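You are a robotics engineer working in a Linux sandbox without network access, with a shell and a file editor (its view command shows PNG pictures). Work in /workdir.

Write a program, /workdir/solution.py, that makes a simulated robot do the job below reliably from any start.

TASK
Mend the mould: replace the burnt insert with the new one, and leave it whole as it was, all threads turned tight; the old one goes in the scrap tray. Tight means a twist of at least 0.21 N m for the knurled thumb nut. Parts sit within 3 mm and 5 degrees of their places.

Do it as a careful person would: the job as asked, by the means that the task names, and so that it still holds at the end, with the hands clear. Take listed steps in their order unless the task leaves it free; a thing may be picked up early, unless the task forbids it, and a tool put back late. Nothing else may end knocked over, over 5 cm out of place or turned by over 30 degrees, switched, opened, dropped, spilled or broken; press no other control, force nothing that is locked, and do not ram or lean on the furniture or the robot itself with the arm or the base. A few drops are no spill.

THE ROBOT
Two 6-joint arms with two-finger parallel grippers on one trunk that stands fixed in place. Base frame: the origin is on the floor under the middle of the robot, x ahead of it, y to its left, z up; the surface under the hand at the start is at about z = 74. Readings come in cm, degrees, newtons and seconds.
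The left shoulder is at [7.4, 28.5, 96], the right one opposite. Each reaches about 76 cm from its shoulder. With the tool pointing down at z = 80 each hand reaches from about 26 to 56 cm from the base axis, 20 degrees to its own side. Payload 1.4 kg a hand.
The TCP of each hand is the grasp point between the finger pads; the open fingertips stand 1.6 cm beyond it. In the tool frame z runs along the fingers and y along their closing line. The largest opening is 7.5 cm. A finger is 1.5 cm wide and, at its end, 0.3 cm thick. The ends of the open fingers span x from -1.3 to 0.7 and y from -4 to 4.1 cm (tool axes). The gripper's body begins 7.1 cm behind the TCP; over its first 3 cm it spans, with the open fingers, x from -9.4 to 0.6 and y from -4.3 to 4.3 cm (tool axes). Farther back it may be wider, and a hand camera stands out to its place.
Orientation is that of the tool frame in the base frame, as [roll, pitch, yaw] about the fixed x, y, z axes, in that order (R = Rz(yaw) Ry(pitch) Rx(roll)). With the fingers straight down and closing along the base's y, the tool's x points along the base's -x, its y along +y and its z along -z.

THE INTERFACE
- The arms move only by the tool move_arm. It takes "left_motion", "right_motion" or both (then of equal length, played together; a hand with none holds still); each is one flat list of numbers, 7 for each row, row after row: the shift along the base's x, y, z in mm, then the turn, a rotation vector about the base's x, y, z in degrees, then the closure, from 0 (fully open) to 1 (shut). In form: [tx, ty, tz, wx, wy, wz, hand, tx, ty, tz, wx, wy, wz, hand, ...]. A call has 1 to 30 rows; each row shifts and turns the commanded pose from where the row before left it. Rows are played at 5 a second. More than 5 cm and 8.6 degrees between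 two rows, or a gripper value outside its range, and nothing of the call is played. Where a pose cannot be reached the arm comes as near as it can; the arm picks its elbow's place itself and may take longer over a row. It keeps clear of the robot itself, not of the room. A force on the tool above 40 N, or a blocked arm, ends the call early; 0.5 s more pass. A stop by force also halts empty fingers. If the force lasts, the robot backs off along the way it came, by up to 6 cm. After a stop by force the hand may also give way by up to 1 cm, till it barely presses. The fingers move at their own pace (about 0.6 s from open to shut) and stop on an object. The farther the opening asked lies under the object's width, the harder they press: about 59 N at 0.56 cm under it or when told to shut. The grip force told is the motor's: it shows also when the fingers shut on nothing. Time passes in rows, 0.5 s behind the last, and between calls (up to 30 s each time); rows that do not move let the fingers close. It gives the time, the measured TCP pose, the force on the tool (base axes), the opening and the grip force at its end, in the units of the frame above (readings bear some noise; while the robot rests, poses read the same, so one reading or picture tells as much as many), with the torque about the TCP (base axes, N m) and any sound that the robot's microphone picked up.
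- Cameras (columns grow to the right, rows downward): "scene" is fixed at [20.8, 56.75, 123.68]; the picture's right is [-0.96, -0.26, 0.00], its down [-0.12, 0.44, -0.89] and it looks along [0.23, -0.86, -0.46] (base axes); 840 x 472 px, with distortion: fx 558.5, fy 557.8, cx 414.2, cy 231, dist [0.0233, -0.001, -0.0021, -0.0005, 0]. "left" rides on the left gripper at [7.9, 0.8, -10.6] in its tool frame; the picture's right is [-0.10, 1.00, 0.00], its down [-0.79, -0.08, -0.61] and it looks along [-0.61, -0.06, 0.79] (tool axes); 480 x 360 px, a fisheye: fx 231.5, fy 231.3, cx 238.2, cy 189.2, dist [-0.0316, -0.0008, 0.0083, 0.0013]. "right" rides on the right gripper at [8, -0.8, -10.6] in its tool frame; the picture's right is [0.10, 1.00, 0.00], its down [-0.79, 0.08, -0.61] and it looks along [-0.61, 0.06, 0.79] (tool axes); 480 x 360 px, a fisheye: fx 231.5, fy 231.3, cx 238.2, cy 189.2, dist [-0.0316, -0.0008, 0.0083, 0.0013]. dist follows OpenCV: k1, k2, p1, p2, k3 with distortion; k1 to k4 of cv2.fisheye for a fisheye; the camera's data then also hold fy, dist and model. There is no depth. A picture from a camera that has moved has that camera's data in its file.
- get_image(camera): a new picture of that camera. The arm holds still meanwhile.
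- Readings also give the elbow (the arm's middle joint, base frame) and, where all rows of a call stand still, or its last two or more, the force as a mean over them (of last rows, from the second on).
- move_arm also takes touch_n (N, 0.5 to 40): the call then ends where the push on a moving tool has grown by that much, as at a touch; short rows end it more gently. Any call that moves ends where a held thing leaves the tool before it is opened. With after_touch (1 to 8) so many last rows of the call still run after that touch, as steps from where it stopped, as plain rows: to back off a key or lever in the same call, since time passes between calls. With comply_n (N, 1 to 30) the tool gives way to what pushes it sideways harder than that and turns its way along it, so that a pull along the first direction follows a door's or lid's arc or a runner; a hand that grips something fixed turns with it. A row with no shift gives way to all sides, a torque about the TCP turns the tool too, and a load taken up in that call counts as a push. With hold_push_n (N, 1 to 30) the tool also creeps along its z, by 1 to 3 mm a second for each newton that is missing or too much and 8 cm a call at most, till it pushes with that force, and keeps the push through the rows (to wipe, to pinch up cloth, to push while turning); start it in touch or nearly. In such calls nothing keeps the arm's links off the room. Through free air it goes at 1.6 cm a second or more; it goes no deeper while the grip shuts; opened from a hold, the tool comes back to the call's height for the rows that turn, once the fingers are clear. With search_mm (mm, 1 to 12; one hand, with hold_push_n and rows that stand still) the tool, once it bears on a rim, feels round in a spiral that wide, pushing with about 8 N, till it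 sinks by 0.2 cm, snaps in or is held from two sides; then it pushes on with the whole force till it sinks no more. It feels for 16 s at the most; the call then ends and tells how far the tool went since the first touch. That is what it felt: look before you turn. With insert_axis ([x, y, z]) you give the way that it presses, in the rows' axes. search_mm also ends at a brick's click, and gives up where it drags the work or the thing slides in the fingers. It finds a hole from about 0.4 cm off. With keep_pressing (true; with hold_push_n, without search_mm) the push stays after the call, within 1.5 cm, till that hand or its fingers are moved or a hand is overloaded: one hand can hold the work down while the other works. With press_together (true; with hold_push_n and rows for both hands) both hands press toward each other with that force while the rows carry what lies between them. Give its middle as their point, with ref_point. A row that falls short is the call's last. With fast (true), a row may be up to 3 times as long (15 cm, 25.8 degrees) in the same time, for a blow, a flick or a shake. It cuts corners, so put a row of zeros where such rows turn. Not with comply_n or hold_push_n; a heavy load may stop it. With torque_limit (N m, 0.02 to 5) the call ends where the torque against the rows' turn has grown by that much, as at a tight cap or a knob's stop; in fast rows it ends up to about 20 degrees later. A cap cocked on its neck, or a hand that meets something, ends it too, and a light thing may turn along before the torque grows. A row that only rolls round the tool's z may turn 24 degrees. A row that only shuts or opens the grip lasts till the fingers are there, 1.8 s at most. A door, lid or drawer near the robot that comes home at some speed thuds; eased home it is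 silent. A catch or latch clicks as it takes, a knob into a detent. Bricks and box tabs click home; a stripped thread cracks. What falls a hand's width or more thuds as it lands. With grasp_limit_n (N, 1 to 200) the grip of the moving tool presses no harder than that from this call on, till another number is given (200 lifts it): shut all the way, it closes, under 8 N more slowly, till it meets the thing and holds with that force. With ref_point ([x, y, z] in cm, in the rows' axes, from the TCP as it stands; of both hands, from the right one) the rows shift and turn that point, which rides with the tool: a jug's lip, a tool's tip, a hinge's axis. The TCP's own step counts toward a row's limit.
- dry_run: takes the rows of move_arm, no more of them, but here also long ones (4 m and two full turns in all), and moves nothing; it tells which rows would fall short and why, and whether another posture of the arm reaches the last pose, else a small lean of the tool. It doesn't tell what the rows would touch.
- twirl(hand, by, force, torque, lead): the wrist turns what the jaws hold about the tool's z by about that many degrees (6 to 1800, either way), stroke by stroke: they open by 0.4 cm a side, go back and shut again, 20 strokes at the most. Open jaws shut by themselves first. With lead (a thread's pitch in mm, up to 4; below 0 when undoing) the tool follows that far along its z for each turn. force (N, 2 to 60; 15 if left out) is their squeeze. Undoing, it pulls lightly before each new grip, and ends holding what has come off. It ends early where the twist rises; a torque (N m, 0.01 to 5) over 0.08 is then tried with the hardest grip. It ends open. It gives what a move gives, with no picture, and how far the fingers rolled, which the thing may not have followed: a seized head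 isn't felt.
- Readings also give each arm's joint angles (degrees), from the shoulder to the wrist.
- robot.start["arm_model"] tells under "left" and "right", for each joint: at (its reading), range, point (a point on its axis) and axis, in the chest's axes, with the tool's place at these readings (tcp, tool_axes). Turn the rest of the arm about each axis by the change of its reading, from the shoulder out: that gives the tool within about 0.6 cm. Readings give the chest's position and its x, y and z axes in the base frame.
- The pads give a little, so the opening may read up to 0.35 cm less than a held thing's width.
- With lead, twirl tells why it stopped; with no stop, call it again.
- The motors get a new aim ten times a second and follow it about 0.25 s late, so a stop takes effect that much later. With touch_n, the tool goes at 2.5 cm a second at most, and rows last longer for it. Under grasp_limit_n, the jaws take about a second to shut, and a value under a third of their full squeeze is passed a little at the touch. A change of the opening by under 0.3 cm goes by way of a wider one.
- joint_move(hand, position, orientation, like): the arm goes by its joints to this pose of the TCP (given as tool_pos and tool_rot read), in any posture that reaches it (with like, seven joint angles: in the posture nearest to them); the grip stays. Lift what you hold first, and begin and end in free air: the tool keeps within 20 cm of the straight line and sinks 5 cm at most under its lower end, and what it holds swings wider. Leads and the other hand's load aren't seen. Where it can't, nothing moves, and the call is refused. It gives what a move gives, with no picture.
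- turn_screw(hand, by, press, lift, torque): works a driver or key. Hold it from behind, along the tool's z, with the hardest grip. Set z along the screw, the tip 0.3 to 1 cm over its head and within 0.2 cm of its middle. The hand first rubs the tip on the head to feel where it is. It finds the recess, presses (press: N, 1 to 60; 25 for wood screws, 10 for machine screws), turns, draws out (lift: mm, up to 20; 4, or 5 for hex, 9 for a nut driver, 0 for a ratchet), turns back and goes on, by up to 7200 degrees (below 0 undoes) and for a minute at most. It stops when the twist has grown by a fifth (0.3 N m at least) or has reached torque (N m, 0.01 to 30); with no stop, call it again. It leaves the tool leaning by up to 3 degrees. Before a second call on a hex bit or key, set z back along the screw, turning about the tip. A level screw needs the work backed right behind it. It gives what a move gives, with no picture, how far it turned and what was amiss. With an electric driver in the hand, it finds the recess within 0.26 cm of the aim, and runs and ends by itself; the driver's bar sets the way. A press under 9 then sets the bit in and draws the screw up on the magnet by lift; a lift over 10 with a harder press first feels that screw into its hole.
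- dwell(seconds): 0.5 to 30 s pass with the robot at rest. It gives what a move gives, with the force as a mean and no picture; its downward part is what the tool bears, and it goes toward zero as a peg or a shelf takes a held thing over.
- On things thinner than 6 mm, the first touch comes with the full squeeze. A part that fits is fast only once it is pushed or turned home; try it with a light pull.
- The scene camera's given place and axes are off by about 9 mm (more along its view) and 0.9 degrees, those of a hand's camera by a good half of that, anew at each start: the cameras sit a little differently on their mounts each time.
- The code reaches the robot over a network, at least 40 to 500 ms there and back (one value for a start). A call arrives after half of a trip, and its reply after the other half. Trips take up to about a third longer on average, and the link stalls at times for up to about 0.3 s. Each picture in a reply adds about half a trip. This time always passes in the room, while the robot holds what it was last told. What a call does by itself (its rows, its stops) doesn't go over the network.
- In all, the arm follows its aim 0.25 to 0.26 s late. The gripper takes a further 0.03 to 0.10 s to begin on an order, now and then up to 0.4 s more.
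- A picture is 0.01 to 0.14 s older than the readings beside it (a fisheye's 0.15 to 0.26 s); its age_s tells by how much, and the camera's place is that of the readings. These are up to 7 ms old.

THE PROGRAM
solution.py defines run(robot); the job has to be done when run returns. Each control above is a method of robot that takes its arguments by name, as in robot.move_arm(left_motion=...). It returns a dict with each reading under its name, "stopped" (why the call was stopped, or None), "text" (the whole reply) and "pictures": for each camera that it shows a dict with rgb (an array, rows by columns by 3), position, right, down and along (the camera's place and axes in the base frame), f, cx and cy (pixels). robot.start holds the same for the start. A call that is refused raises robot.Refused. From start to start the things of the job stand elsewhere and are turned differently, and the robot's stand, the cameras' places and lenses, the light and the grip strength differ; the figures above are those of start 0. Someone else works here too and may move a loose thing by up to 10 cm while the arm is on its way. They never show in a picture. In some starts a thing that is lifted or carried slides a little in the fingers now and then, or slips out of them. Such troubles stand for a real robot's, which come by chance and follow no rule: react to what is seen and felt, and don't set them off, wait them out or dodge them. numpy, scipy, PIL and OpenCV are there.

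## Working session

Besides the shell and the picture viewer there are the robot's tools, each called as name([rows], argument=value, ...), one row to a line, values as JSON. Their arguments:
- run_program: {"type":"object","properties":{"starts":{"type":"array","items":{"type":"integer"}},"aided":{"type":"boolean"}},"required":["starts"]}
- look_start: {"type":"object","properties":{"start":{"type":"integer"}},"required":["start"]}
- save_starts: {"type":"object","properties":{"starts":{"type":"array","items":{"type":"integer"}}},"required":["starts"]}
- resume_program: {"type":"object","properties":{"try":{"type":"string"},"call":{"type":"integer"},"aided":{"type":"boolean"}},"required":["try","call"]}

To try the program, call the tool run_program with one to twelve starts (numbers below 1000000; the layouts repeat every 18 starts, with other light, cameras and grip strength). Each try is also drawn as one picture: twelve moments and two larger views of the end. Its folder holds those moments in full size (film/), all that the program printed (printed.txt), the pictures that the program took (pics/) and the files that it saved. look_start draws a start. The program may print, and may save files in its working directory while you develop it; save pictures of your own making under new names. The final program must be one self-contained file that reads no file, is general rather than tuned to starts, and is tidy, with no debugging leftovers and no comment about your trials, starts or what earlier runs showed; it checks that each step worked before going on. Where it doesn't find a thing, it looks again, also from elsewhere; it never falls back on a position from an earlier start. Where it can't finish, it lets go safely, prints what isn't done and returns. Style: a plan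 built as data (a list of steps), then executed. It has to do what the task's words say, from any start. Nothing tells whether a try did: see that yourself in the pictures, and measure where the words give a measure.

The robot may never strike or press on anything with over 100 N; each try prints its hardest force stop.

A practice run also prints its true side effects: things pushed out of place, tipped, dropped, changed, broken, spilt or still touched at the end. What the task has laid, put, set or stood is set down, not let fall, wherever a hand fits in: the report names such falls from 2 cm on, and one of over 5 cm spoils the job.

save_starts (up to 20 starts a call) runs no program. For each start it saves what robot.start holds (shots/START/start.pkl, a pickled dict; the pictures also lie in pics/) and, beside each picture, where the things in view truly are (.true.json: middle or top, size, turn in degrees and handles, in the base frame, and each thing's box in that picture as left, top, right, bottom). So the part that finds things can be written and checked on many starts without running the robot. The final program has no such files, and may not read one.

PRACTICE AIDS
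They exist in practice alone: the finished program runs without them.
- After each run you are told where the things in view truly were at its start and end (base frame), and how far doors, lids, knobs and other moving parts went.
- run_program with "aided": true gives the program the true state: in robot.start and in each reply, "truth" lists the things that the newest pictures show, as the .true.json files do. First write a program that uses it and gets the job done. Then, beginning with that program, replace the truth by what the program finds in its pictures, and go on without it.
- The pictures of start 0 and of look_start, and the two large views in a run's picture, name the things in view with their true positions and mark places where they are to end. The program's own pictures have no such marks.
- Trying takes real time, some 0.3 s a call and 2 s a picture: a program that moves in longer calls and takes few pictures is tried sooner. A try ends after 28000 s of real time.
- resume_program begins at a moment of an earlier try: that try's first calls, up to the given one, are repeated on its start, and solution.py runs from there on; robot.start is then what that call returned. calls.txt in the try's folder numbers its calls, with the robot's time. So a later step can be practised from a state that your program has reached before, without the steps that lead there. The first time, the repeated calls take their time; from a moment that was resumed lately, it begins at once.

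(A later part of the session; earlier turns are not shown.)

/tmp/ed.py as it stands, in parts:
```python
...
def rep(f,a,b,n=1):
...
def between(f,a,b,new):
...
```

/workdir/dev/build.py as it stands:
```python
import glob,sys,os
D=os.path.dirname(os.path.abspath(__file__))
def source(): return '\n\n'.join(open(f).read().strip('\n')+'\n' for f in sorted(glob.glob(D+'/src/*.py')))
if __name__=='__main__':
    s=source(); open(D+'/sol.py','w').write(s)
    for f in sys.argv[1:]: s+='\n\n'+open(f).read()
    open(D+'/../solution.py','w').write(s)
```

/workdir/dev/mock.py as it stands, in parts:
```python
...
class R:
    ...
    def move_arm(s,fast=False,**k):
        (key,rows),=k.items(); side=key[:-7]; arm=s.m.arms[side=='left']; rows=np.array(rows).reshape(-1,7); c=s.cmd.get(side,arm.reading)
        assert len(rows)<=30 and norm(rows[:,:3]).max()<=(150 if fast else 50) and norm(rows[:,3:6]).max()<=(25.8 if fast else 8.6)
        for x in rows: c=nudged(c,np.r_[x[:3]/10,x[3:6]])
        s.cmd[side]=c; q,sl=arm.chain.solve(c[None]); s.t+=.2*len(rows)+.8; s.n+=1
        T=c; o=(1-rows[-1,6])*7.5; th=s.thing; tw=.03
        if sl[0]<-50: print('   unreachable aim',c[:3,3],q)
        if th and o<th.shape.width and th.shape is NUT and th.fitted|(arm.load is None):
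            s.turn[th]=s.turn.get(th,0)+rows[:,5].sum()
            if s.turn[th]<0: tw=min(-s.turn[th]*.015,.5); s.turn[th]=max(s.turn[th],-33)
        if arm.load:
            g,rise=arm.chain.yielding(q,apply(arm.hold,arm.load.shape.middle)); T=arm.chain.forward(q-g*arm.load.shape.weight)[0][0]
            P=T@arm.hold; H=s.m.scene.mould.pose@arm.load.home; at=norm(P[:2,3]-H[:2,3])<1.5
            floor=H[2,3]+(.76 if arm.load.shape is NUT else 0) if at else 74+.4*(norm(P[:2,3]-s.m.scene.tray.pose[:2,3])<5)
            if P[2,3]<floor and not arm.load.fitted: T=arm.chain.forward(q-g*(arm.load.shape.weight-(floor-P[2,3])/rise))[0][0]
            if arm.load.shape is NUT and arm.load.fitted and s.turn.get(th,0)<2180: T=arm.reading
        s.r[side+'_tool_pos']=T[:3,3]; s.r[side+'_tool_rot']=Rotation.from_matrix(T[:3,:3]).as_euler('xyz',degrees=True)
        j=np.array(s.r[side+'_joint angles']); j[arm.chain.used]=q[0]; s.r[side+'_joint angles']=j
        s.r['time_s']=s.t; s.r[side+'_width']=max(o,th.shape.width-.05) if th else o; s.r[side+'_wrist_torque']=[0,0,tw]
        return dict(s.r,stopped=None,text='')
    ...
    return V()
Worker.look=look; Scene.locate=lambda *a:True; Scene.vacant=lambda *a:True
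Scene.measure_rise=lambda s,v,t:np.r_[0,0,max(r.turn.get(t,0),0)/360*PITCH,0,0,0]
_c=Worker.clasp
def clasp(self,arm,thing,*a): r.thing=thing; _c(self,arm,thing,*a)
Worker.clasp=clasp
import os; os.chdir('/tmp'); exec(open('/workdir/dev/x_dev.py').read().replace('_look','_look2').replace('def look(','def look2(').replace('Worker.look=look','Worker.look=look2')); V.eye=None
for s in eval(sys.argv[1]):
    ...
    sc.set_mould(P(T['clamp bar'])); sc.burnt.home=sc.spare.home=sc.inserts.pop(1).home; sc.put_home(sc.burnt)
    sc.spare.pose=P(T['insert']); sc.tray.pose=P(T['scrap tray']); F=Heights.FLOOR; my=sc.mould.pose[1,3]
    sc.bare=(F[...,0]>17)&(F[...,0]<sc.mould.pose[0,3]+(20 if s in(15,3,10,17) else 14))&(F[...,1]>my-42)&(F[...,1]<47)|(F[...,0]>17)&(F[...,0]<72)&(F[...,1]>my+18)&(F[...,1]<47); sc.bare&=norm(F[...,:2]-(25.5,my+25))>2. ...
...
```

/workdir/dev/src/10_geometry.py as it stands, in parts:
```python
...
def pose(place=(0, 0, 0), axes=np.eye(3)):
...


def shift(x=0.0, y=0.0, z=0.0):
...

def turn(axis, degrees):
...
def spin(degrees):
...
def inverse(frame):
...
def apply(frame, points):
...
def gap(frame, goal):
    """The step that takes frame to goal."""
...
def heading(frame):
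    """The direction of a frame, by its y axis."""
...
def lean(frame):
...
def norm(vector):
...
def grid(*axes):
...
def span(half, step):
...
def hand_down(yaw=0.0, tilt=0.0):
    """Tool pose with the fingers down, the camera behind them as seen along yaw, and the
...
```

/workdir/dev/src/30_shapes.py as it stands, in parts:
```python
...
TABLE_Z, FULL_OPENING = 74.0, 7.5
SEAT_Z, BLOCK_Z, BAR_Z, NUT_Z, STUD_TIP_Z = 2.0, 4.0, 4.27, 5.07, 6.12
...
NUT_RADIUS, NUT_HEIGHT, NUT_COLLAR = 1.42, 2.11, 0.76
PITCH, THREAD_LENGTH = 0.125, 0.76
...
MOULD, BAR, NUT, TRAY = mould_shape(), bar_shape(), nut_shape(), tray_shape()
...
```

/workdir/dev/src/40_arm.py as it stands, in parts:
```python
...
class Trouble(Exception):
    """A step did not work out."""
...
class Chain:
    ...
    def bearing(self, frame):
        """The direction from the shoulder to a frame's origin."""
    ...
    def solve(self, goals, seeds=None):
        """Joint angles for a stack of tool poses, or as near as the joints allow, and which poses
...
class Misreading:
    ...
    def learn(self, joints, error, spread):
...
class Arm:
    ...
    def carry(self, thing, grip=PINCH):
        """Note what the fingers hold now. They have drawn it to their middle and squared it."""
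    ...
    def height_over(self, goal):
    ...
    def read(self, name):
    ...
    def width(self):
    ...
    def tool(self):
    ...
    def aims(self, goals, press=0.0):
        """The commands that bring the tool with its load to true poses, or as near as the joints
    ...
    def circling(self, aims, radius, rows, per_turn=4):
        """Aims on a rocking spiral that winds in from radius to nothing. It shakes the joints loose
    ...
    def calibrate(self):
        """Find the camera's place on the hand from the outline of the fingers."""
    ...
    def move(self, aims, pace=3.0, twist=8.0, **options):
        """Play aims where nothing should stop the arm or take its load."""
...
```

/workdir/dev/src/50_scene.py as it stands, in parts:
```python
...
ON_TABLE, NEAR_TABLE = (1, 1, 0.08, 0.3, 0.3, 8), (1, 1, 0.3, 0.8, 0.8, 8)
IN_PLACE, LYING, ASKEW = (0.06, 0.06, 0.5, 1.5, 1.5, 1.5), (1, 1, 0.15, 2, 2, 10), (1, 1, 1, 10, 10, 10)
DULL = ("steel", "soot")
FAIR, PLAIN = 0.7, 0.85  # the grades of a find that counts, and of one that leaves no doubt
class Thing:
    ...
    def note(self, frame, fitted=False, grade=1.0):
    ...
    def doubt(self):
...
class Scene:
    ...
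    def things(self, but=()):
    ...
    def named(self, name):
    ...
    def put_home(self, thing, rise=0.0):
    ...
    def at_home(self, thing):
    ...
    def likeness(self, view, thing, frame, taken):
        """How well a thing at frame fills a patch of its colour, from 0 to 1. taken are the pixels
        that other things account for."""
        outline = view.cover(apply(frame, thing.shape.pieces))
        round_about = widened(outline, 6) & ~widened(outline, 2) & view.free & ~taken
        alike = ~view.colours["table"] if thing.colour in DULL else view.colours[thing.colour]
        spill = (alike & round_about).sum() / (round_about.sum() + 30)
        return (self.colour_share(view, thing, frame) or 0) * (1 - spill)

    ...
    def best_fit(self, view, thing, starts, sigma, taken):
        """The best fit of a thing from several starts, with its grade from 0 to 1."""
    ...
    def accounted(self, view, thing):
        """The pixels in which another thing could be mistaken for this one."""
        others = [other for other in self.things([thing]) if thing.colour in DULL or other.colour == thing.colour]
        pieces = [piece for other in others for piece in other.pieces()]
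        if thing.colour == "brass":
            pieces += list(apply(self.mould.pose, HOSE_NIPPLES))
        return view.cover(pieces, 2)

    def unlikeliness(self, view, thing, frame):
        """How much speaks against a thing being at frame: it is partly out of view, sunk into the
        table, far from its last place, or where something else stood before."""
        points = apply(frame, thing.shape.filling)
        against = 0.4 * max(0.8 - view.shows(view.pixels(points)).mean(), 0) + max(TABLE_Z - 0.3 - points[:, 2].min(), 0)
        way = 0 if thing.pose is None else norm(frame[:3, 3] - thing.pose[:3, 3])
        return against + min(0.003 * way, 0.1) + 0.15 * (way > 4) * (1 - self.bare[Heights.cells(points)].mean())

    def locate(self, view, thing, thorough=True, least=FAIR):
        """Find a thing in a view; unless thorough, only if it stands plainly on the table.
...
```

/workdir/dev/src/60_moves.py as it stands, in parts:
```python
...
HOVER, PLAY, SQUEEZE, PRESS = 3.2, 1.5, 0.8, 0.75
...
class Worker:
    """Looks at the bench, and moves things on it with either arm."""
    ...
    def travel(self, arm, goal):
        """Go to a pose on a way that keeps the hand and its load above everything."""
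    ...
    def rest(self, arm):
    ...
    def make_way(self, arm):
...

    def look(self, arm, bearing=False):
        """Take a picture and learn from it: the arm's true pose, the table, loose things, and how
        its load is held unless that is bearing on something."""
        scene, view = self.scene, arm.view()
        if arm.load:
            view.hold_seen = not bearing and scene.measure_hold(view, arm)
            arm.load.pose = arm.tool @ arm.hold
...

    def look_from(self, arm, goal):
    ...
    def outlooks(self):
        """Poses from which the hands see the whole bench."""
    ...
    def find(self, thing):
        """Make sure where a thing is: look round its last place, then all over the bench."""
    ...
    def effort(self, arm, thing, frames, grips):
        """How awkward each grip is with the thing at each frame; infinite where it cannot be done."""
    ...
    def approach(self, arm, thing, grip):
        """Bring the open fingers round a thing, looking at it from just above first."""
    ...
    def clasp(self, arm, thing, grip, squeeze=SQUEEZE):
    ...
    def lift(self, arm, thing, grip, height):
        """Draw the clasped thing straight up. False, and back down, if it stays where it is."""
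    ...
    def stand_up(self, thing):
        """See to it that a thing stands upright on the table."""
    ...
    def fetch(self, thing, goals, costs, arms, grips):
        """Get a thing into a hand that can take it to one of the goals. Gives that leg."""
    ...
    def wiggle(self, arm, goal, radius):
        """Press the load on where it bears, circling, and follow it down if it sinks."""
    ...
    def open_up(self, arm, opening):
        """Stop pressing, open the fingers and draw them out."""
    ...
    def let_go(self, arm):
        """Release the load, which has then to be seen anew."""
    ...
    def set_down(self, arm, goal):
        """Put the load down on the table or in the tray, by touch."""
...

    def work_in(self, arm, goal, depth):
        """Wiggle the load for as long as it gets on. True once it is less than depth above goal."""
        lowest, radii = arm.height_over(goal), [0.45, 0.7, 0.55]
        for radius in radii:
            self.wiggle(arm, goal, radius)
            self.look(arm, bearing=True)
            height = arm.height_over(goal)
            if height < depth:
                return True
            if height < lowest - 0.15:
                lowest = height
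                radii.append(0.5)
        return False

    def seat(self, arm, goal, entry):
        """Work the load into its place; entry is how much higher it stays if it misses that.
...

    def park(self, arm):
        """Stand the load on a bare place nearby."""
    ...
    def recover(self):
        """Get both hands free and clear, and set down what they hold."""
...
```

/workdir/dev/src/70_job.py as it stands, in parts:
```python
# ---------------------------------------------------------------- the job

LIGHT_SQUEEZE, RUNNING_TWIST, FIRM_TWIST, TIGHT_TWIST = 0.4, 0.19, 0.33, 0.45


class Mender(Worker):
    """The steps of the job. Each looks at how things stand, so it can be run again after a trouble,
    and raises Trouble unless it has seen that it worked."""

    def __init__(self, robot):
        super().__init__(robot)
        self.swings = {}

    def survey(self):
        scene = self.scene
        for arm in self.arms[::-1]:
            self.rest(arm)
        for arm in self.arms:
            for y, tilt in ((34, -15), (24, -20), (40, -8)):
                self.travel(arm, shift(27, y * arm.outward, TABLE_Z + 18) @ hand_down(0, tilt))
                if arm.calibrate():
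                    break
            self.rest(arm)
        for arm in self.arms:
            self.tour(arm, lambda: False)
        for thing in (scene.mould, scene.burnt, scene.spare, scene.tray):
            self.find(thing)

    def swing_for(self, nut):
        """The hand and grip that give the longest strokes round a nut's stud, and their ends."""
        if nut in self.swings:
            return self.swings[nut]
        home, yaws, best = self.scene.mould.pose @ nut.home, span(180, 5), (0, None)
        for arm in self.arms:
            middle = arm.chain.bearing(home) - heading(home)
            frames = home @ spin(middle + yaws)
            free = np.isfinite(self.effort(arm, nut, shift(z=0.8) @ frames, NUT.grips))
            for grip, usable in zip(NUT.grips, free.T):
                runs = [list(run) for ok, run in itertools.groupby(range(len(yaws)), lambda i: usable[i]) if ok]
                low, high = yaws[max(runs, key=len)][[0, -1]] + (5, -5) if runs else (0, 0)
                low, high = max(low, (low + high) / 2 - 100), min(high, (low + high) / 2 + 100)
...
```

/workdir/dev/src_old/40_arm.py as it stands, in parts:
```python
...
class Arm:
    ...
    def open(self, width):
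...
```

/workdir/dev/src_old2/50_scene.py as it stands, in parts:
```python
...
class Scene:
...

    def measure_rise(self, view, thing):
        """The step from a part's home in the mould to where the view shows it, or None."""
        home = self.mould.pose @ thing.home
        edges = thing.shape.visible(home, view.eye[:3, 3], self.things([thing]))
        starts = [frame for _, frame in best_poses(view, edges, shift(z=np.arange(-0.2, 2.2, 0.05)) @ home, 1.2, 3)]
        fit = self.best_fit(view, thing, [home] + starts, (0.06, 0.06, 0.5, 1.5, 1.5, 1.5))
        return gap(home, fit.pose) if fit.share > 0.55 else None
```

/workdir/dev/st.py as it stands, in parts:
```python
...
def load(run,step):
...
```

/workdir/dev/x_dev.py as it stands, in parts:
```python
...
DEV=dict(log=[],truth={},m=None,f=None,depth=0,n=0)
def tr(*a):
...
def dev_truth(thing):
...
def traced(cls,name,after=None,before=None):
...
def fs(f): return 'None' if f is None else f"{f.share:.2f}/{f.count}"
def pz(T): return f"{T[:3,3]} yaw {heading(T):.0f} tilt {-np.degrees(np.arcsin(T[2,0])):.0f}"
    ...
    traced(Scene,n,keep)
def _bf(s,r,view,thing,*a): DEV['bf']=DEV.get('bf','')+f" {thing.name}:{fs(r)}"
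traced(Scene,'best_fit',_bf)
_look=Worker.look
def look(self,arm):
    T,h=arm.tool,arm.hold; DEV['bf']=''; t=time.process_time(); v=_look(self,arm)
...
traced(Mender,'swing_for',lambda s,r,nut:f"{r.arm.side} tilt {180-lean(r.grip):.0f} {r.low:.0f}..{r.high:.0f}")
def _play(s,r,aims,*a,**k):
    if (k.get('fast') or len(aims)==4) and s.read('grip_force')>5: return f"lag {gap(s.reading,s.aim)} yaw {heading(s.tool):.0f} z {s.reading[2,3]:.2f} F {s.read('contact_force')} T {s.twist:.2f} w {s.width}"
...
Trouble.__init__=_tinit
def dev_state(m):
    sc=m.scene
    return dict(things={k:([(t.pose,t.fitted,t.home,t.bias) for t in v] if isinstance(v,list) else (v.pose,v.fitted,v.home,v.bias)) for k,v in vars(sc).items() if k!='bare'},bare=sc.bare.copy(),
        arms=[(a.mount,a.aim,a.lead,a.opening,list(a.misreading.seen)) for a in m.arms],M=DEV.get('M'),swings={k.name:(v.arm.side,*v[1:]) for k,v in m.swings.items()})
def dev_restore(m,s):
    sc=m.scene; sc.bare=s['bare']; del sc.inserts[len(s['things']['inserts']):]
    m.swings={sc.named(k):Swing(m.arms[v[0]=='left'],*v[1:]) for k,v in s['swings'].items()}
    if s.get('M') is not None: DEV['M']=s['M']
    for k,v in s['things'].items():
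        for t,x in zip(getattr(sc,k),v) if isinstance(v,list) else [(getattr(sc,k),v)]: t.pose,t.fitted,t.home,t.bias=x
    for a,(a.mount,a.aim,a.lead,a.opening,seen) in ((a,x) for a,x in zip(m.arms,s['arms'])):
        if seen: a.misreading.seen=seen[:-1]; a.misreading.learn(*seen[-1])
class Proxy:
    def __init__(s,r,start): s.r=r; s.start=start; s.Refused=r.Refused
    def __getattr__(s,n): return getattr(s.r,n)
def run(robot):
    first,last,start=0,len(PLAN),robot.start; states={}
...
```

```bash
cd /workdir/dev; cat > /tmp/e5.py <<'E'
from ed import *
f='src/60_moves.py'
rep(f,'bearing=False','touching=False'); rep(f,'bearing=True','touching=True',0); rep(f,'not bearing and','not touching and')
rep(f,'its load is held unless that is bearing on something.','its load is held unless that is touching something.')
between(f,'    def work_in(','    def seat(','''    def work_in(self, arm, goal, depth):
        """Wiggle the load for as long as it gets on. True once it is less than depth above goal."""
        lowest, stalls = arm.height_over(goal), 0
        while stalls < 3:
            self.wiggle(arm, goal, (0.45, 0.7, 0.55)[stalls])
            self.look(arm, touching=True)
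            height = arm.height_over(goal)
            if height < depth:
                return True
            lowest, stalls = (height, 0) if height < lowest - 0.2 else (lowest, stalls + 1)
        return False

''')
f='src/50_scene.py'
rep(f,'''alike = ~view.colours["table"] if''','''alike = ~(view.colours["table"] | view.colours["red"]) if''')
rep(f,'''self.things([thing]) if thing.colour in DULL or''','''self.things([thing, self.tray]) if thing.colour in DULL or''')
rep(f,'''    def unlikeliness(''','''    def measure_rise(self, view, thing):
        """How far above its home in the mould the view shows a part, or None."""
        grade, frame = self.best_fit(view, thing, self.rises(view, thing), IN_PLACE, self.accounted(view, thing))
        return gap(self.home(thing), frame)[2] if grade > FAIR else None

    def unlikeliness(''')
open('/workdir/dev/src/70_job.py','w').write('''# ---------------------------------------------------------------- the job

Swing = namedtuple("Swing", "arm grip low high")
LIGHT_SQUEEZE, RUNNING_TWIST, FIRM_TWIST, TIGHT_TWIST = 0.4, 0.19, 0.33, 0.45


class Mender(Worker):
    """The steps of the job. Each looks at how things stand, so it can be run again after a trouble,
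    and raises Trouble unless it has seen that it worked."""

    def __init__(self, robot):
        super().__init__(robot)
        self.biases = {}

    # ---- working at a stud

    def swing_for(self, nut):
        """The hand and grip that give the longest strokes round a nut's stud, and their ends."""
        home, yaws, best = self.scene.home(nut), span(180, 5), (0, None)
        for arm in self.arms:
            middle = arm.chain.bearing(home) - heading(home)
            easy = self.effort(arm, nut, self.on_stud(nut, middle + yaws, THREAD_LENGTH), NUT.grips) < 15
            for grip, usable in zip(NUT.grips, easy.T):
                runs = [list(run) for ok, run in itertools.groupby(range(len(yaws)), lambda i: usable[i]) if ok]
                low, high = yaws[max(runs, key=len)][[0, -1]] + (5, -5) if runs else (0, 0)
                low, high = max(low, (low + high) / 2 - 100), min(high, (low + high) / 2 + 100)
                swing = Swing(arm, grip, middle + low, middle + high)
                merit = high - low - (180 - lean(grip)) - 0.3 * norm(home[:2, 3] - arm.chain.points[0, :2])
                merit += 25 * (self.key(nut, swing) in self.biases)
                if merit > best[0] and high - low > 50:
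                    best = merit, swing
        if best[1] is None:
            raise Trouble(f"no hand can turn the {nut.name}")
        return best[1]

    @staticmethod
    def key(nut, swing):
        return nut, swing.arm, round(lean(swing.grip))

    def on_stud(self, nut, yaw, rise):
        return self.scene.home(nut) @ shift(z=rise) @ spin(yaw)

    def stroke(self, nut, swing, start, end, rise, press=0.0, lead=PITCH):
        """The aims of a stroke round the stud, which rises by lead for each turn."""
        yaws = np.linspace(start, end, int(abs(end - start) / 15) + 2)
        return swing.arm.aims(self.on_stud(nut, yaws, rise + (yaws - start) / 360 * lead) @ swing.grip, press)

    def swing_back(self, nut, swing, start, end, rise):
        arm, back = swing.arm, self.stroke(nut, swing, start, end, rise, lead=0)
        arm.move([back[0], 2 * NUT_RADIUS + 1.05, *back[1:], *arm.circling(back[-1], 0.25, 4)], 1.5, 17, fast=True)

    def study(self, nut, swing, start, end):
        """Look at the mould from along a stroke, so that the hand will keep to the stud's axis.
        Gives the views."""
        self.make_way(swing.arm)
        swing.arm.move([2 * NUT_RADIUS + PLAY])
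        views = []
        for yaw in (start, (start + end) / 2, end):
            self.travel(swing.arm, self.on_stud(nut, yaw, HOVER + THREAD_LENGTH) @ swing.grip)
            views.append(self.look(swing.arm))
        return views

    def check_nut(self, nut, swing, start, end):
        """How high the nut stands on its stud, as seen from along a stroke."""
        rises = [self.scene.measure_rise(view, nut) for view in self.study(nut, swing, start, end)]
        rises = [rise for rise in rises if rise is not None]
        if not rises:
            nut.doubt()
            raise Trouble(f"the {nut.name} is not seen on its stud")
        self.scene.put_home(nut, np.median(rises))
        return np.median(rises)

    def reach_for(self, nut, swing, start, end):
        """Bring the fingers round a nut on its stud, at the start of a stroke. Gives its rise."""
        rise = max(self.check_nut(nut, swing, end, start), 0)
        nut.pose = self.on_stud(nut, start, rise)
        self.approach(swing.arm, nut, swing.grip)
        return rise

    def learn_bias(self, nut, swing):
        """Note how far off the camera sees the clasped nut while the stud holds it in its true place."""
        truly, nut.fitted = nut.pose, False
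        swing.arm.carry(nut, swing.grip)
        view = self.look(swing.arm)
        if view.sure and view.hold_seen and not swing.arm.slid:
            self.biases[self.key(nut, swing)] = np.clip(gap(truly, nut.pose)[:3], -0.25, 0.25)
        swing.arm.carry(None)
        nut.note(truly, True)

    def run_off(self, nut):
        """Turn a nut up its stud till it can be lifted off, and stand it on the table."""
        arm, grip, low, high = swing = self.swing_for(nut)
        rise = self.reach_for(nut, swing, low, high)
        rise *= rise > 0.2
        for count in range(int(10 * 360 / (high - low))):
            self.clasp(arm, nut, grip)
            arm.move(self.stroke(nut, swing, low, high, rise, -0.15), 1.0, 16, fast=True)
            rise = min(rise + (high - low) / 360 * PITCH, THREAD_LENGTH)
            nut.pose = self.on_stud(nut, high, rise)
            if count == 1 and rise < 0.2:
                self.learn_bias(nut, swing)
            if rise > THREAD_LENGTH - 0.08 and self.lift(arm, nut, grip, 2.4):
                return self.park(arm)
            self.swing_back(nut, swing, high, low, rise)
            if count == 0:
                self.look(arm)
        raise Trouble(f"the {nut.name} does not come off")

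    def start_nut(self, nut, swing):
        """Set a loose nut on its stud and give it a first stroke. It is let go only if it stays on."""
        arm, grip, low, high = swing
        self.stand_up(nut)
        self.study(nut, swing, low, high)
        loose = self.on_stud(nut, high, THREAD_LENGTH)
        self.fetch(nut, loose[None], [0], [arm], grip[None])
        goal = shift(*self.biases.get(self.key(nut, swing), np.zeros(3))) @ loose
        self.seat(arm, goal, STUD_TIP_Z - NUT_Z - THREAD_LENGTH)
        held = swing._replace(grip=inverse(loose) @ goal @ inverse(arm.hold))
        arm.move(self.stroke(nut, held, high, low, THREAD_LENGTH, PRESS, 0), 1.0, 16, fast=True)
        self.look(arm, touching=True)
        miss = gap(loose, nut.pose)
        if norm(miss[:2]) > 0.45 or not -0.5 < miss[2] < 0.3:
            raise Trouble(f"the {nut.name} has left its stud")
        arm.carry(None)
        self.scene.put_home(nut, THREAD_LENGTH)
        self.swing_back(nut, swing, low, high, THREAD_LENGTH)

    def tighten(self, nut, swing, rise):
        """Turn on in small steps with the hardest grip. True once the twist is that of a tight nut,
        or is firm and grows no more because the fingers slip."""
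        arm, twists = swing.arm, []
        self.clasp(arm, nut, swing.grip)
        for yaw in np.arange(swing.high - 6, max(swing.high - 73, swing.low), -6):
            aim = arm.aims(self.on_stud(nut, yaw, rise) @ swing.grip)[0]
            arm.move([aim] * 4)
            twists.append(arm.twist)
            if twists[-1] > TIGHT_TWIST or len(twists) > 3 and min(twists[-4:]) > FIRM_TWIST:
                print(f"The {nut.name} is turned with {twists[-1]:.2f} N m.")
                self.open_up(arm, 2 * NUT_RADIUS + PLAY)
                return True
        self.swing_back(nut, swing, yaw, swing.high, rise)
        return False

    # ---- the steps

    def survey(self):
        for arm in self.arms[::-1]:
            self.rest(arm)
        for arm in self.arms:
            for y, tilt in ((34, -15), (24, -20), (40, -8)):
                self.travel(arm, shift(27, y * arm.outward, TABLE_Z + 18) @ hand_down(0, tilt))
                if arm.calibrate():
                    break
            self.rest(arm)
        for arm, goal in self.outlooks():
            self.look_from(arm, goal)
        if not self.scene.burnt.found:
            raise Trouble("no mould with a burnt insert is to be seen")
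        self.find(self.scene.spare)
        self.find(self.scene.tray)

    def unscrew(self, name):
        nut = self.scene.named(name)
        self.find(nut)
        if nut.fitted:
            self.run_off(nut)
        self.stand_up(nut)

    def lay_aside(self, name):
        self.stand_up(self.scene.named(name))

    def scrap(self, name):
        thing, tray = self.scene.named(name), self.scene.tray

        def in_tray():
            self.find(tray)
            self.find(thing)
            place = apply(inverse(tray.pose) @ thing.pose, thing.shape.middle)
            return np.abs(place[:2]).max() < 4.7 and place[2] < 3.3

        def places():
            x, y, yaw = grid(span(2, 1), span(2, 1), np.arange(0, 360, 15)).T
            inside = np.abs(apply(shift(x, y) @ spin(yaw), thing.shape.points)[..., :2]).max((1, 2)) < 4.5
            return (tray.pose @ shift(x, y, 0.4) @ spin(yaw))[inside], 1.5 * np.hypot(x, y)[inside]

        if in_tray():
            return
        arm, goal = self.fetch(thing, *places(), self.arms, thing.shape.grips)[1::3]
        self.travel(arm, shift(z=5) @ goal @ inverse(arm.hold))
        if not self.scene.locate(self.look(arm), tray, least=FAIR - 0.1):
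            tray.doubt()
            raise Trouble("the scrap tray is not where it was")
        frames, costs = places()
        costs += self.effort(arm, thing, frames, inverse(arm.hold)[None])[:, 0] + 0.05 * norm(gap(goal, frames)[:, 3:])
        if not np.isfinite(costs).any():
            raise Trouble("the scrap tray is out of this hand's reach")
        self.set_down(arm, frames[costs.argmin()])
        if not in_tray():
            raise Trouble(f"the {thing.name} is not in the tray")

    def fit(self, name, entry):
        scene, thing = self.scene, self.scene.named(name)
        self.find(thing)
        if not scene.at_home(thing):
            leg = self.fetch(thing, scene.home(thing)[None], [0], self.arms, thing.shape.grips)
            self.seat(leg.arm, leg.goal, entry)
            self.let_go(leg.arm)
            self.find(thing)
            if not scene.at_home(thing):
                raise Trouble(f"the {thing.name} does not sit in its place")
        scene.put_home(thing)

    def screw_on(self, name):
        nut = self.scene.named(name)
        self.find(nut)
        arm, grip, low, high = swing = self.swing_for(nut)
        if nut.fitted:
            rise = self.reach_for(nut, swing, high, low)
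        else:
            self.start_nut(nut, swing)
            rise = THREAD_LENGTH
        for _ in range(int(10 * 360 / (high - low))):
            self.clasp(arm, nut, grip, LIGHT_SQUEEZE)
            press = PRESS if rise > THREAD_LENGTH - 0.2 else 0.1
            arm.move(self.stroke(nut, swing, high, low, rise, press), 1.0, 16, fast=True)
            rise, twist = max(rise - (high - low) / 360 * PITCH, 0.1), arm.twist
            self.swing_back(nut, swing, low, high, rise)
            if twist > RUNNING_TWIST and self.tighten(nut, swing, rise):
                if self.check_nut(nut, swing, high, low) < 0.22:
                    return
                self.run_off(nut)
                raise Trouble(f"the {nut.name} jammed on its way down")
        raise Trouble(f"the {nut.name} does not get tight")

    def withdraw(self):
        self.recover()
        for arm in self.arms:
            self.rest(arm)


Step = namedtuple("Step", "aim action arguments")
PLAN = [
    Step("find the mould, the new insert and the tray", Mender.survey, ()),
    Step("take off the right nut", Mender.unscrew, ("right nut",)),
    Step("take off the left nut", Mender.unscrew, ("left nut",)),
    Step("lift off the clamp bar", Mender.lay_aside, ("clamp bar",)),
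    Step("put the burnt insert in the scrap tray", Mender.scrap, ("burnt insert",)),
    Step("fit the new insert", Mender.fit, ("new insert", BLOCK_Z - SEAT_Z)),
    Step("put the clamp bar back", Mender.fit, ("clamp bar", STUD_TIP_Z - BAR_Z)),
    Step("screw the left nut tight", Mender.screw_on, ("left nut",)),
    Step("screw the right nut tight", Mender.screw_on, ("right nut",)),
    Step("take the hands away", Mender.withdraw, ()),
]
LET_GO = Step("let go", Mender.abandon, ())
ATTEMPTS = 10


def carry_out(mender, step, attempts=ATTEMPTS):
    for attempt in range(attempts):
        try:
            if attempt:
                mender.recover()
            step.action(mender, *step.arguments)
            return True
        except Trouble as trouble:
            print(f"Trying to {step.aim}: {trouble}.")
    return False


def run(robot):
    mender = Mender(robot)
    for number, step in enumerate(PLAN):
        if not carry_out(mender, step):
            if not carry_out(mender, PLAN[-1], 2):
                carry_out(mender, LET_GO, 1)
                carry_out(mender, PLAN[-1], 2)
            print("Not done: " + "; ".join(left.aim for left in PLAN[number:-1] or PLAN[-1:]) + ".")
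            return
    print("The mould is mended.")
''')
rep('src/70_job.py','''        arm, goal = self.fetch(thing, *places(), self.arms, thing.shape.grips)[1::3]
''','''        _, arm, _, _, goal = self.fetch(thing, *places(), self.arms, thing.shape.grips)
''')
# ---- dev tracing
f='x_dev.py'
between(f,'def _bf(','def _play(','''KIND={ON_TABLE:'T',NEAR_TABLE:'N',IN_PLACE:'P',ASKEW:'A',LYING:'L'}
def _bf(s,r,view,thing,starts,sigma,*a): DEV['bf']=DEV.get('bf','')+(f" {KIND[sigma]}{r[0]:.2f}" if r[0] else '')
traced(Scene,'best_fit',_bf)
_look=Worker.look
def look(self,arm,**k):
    T,h=arm.tool,arm.hold; DEV['bf']=''; t=time.process_time(); v=_look(self,arm,**k)
    DEV.setdefault('views',{})[DEV['n']]=(v.eye,[(x.name,x.pose) for x in self.scene.things()])
    tr('look',arm.side[0],pz(arm.tool),fs(DEV.get('fit')),gap(T,arm.tool),*(['hold',v.hold_seen,'SLID'*arm.slid,gap(h,arm.hold),dev_truth(arm.load)] if arm.load else []),f"{time.process_time()-t:.1f}s"); DEV['bf']=''
    return v
Worker.look=look
def _loc(s,r,view,thing,thorough=True,*a,**k):
    b,DEV['bf']=DEV['bf'],''
    return f"{thing.name} {'' if thorough else 'passing'} {r} {thing.grade:.2f} {'fitted'*thing.fitted} <{b}> {dev_truth(thing)}" if r or thorough else ''
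traced(Scene,'locate',_loc)
def _mr(s,r,view,thing):
    b,DEV['bf']=DEV['bf'],''
    return f"{r if r is None else round(r,2)} {b} {dev_truth(thing)}"
traced(Scene,'measure_rise',_mr)
traced(Arm,'settle',lambda s,r,goal,*a:f"miss {gap(s.tool,goal)} lead {s.lead}")
traced(Arm,'calibrate',lambda s,r:f"{r} {s.mount[:3,3]}")
def lg(l): return f"{l.arm.side} cost {l.cost:.1f} from {pz(l.source@l.grip)} to {pz(l.goal@l.grip)} lean {lean(l.source):.0f}>{lean(l.goal):.0f}"
traced(Worker,'route',lambda s,r,thing,*a:f"{thing.name} direct {r[1]} {lg(r[0])}")
traced(Worker,'righting',lambda s,r,thing,*a:f"{thing.name} {lg(r)}")
traced(Mender,'learn_bias',lambda s,r,nut,sw:f"{s.biases.get(s.key(nut,sw))}")
traced(Mender,'tighten',lambda s,r,nut,*a:f"{r} {dev_truth(nut)}",lambda s,*a:'')
traced(Worker,'wiggle',lambda s,r,arm,goal,*a:f"{a} {gap(goal,arm.tool@arm.hold)}")
traced(Worker,'lower',lambda s,r,arm,goal,*a:f"{np.array(a)} {r:.2f} off {gap(goal,arm.tool@arm.hold)} F {arm.read('contact_force')}")
traced(Worker,'lift',lambda s,r,arm,thing,*a:f"{r} {dev_truth(thing)}")
traced(Worker,'clasp',lambda s,r,arm,thing,*a:f"w {arm.width} {arm.read('grip_force')}N {dev_truth(thing)}")
traced(Worker,'approach',lambda s,r,arm,thing,grip:f"miss {gap(arm.tool,thing.pose@grip)}",lambda s,arm,thing,grip:thing.name)
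traced(Worker,'set_down',None,lambda s,arm,goal:f"{arm.load.name} {pz(goal)}")
traced(Worker,'seat',None,lambda s,arm,*a:arm.load.name)
traced(Worker,'recover',None,lambda s:'')
traced(Mender,'swing_for',lambda s,r,nut:f"{r.arm.side} tilt {180-lean(r.grip):.0f} {r.low:.0f}..{r.high:.0f}")
''')
between(f,'def dev_state(','class Proxy','''def dev_state(m):
    sc=m.scene; one=lambda t:(t.pose,t.fitted,t.home,t.grade)
    return dict(things={k:([one(t) for t in v] if isinstance(v,list) else one(v)) for k,v in vars(sc).items() if k!='bare'},bare=sc.bare.copy(),
        arms=[(a.mount,a.aim,a.lead,a.opening,list(a.misreading.seen)) for a in m.arms],M=DEV.get('M'),biases={(k[0].name,k[1].side,k[2]):v for k,v in m.biases.items()})
def dev_restore(m,s):
    sc=m.scene; sc.bare=s['bare']; del sc.inserts[len(s['things']['inserts']):]
    m.biases={(sc.named(k[0]),m.arms[k[1]=='left'],k[2]):v for k,v in s.get('biases',{}).items()}
    if s.get('M') is not None: DEV['M']=s['M']
    for k,v in s['things'].items():
        for t,x in zip(getattr(sc,k),v) if isinstance(v,list) else [(getattr(sc,k),v)]:
            t.pose,t.fitted,t.home,t.grade=x
            if np.ndim(t.grade): t.grade=float(t.pose is not None)
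    if sc.spare.home is not None: sc.spare.home=sc.burnt.home
    for a,(a.mount,a.aim,a.lead,a.opening,seen) in ((a,x) for a,x in zip(m.arms,s['arms'])):
        if seen: a.misreading.seen=seen[:-1]; a.misreading.learn(*seen[-1])
''')
f='mock.py'
rep(f,"q,sl=arm.chain.solve(c[None])","q,ok=arm.chain.solve(c[None])"); rep(f,"if sl[0]<-50:","if not ok[0]:")
rep(f,"o<th.shape.width and","o<s.w and"); rep(f,"max(o,th.shape.width-.05)","max(o,s.w-.05)")
rep(f,"def look(self,arm):","def look(self,arm,**k):")
rep(f,"Scene.locate=lambda *a:True;","Scene.locate=loc;")
rep(f,"Worker.look=look; ","def loc(s,v,t,*a,**k):\n    t.note(t.pose,t.home is not None and norm(gap(s.home(t),t.pose)[:3])<1); return True\nWorker.look=look; ")
rep(f,"np.r_[0,0,max(r.turn.get(t,0),0)/360*PITCH,0,0,0]","max(r.turn.get(t,0),0)/360*PITCH")
rep(f,"def clasp(self,arm,thing,*a): r.thing=thing; _c(self,arm,thing,*a)","def clasp(self,arm,thing,grip,*a): r.thing=thing; r.w=thing.shape.width(grip); _c(self,arm,thing,grip,*a)")
rep(f,"sc.spare.pose=P(T['insert']); sc.tray.pose=P(T['scrap tray'])","sc.spare.note(P(T['insert'])); sc.tray.note(P(T['scrap tray']))")
E
PYTHONPATH=.:$PYTHONPATH python3 /tmp/e5.py; python3 mock.py "[0,3]" 2>&1 | tail -20 | cut -c1-200
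```

```text
Traceback (most recent call last):
  File "/workdir/dev/mock.py", line 53, in <module>
    ok=carry_out(m,step); out.append(f"{ok}:{r.t:.0f}")
  File "<string>", line 1926, in carry_out
  File "<string>", line 1829, in unscrew
  File "<string>", line 1766, in run_off
  File "<string>", line 1635, in park
  File "<string>", line 27, in g
  File "<string>", line 1582, in set_down
  File "<string>", line 31, in g
  File "<string>", line 52, in _loc
TypeError: can't multiply sequence by non-int of type 'numpy.bool'
```

```bash
cd /workdir/dev; ls; wc -l src/*.py x_dev.py mock.py
```

```text
__pycache__
build.py
cfg.json
ed.py
f1.py
f2.py
f3.py
fing.pkl
g1.py
h1.py
h2.py
h3.py
h4.py
hn.py
j1.py
k1.pkl
k1.py
k2.py
kin.py
lib0.py
m1.py
m2.py
mock.py
ov.py
sag.py
sh.py
sheet.py
slips.py
sol.py
src
src_old
src_old2
st.py
t1.py
t2.py
t3.py
truthpath.py
tv.sh
vis0.py
x1.py
x2.py
x3.py
x4.py
x5.py
x9.py
x_common.py
x_dev.py
x_drop.py
   113 src/10_geometry.py
   237 src/20_vision.py
   219 src/30_shapes.py
   302 src/40_arm.py
   365 src/50_scene.py
   415 src/60_moves.py
   279 src/70_job.py
   116 x_dev.py
    55 mock.py
  2101 total
```

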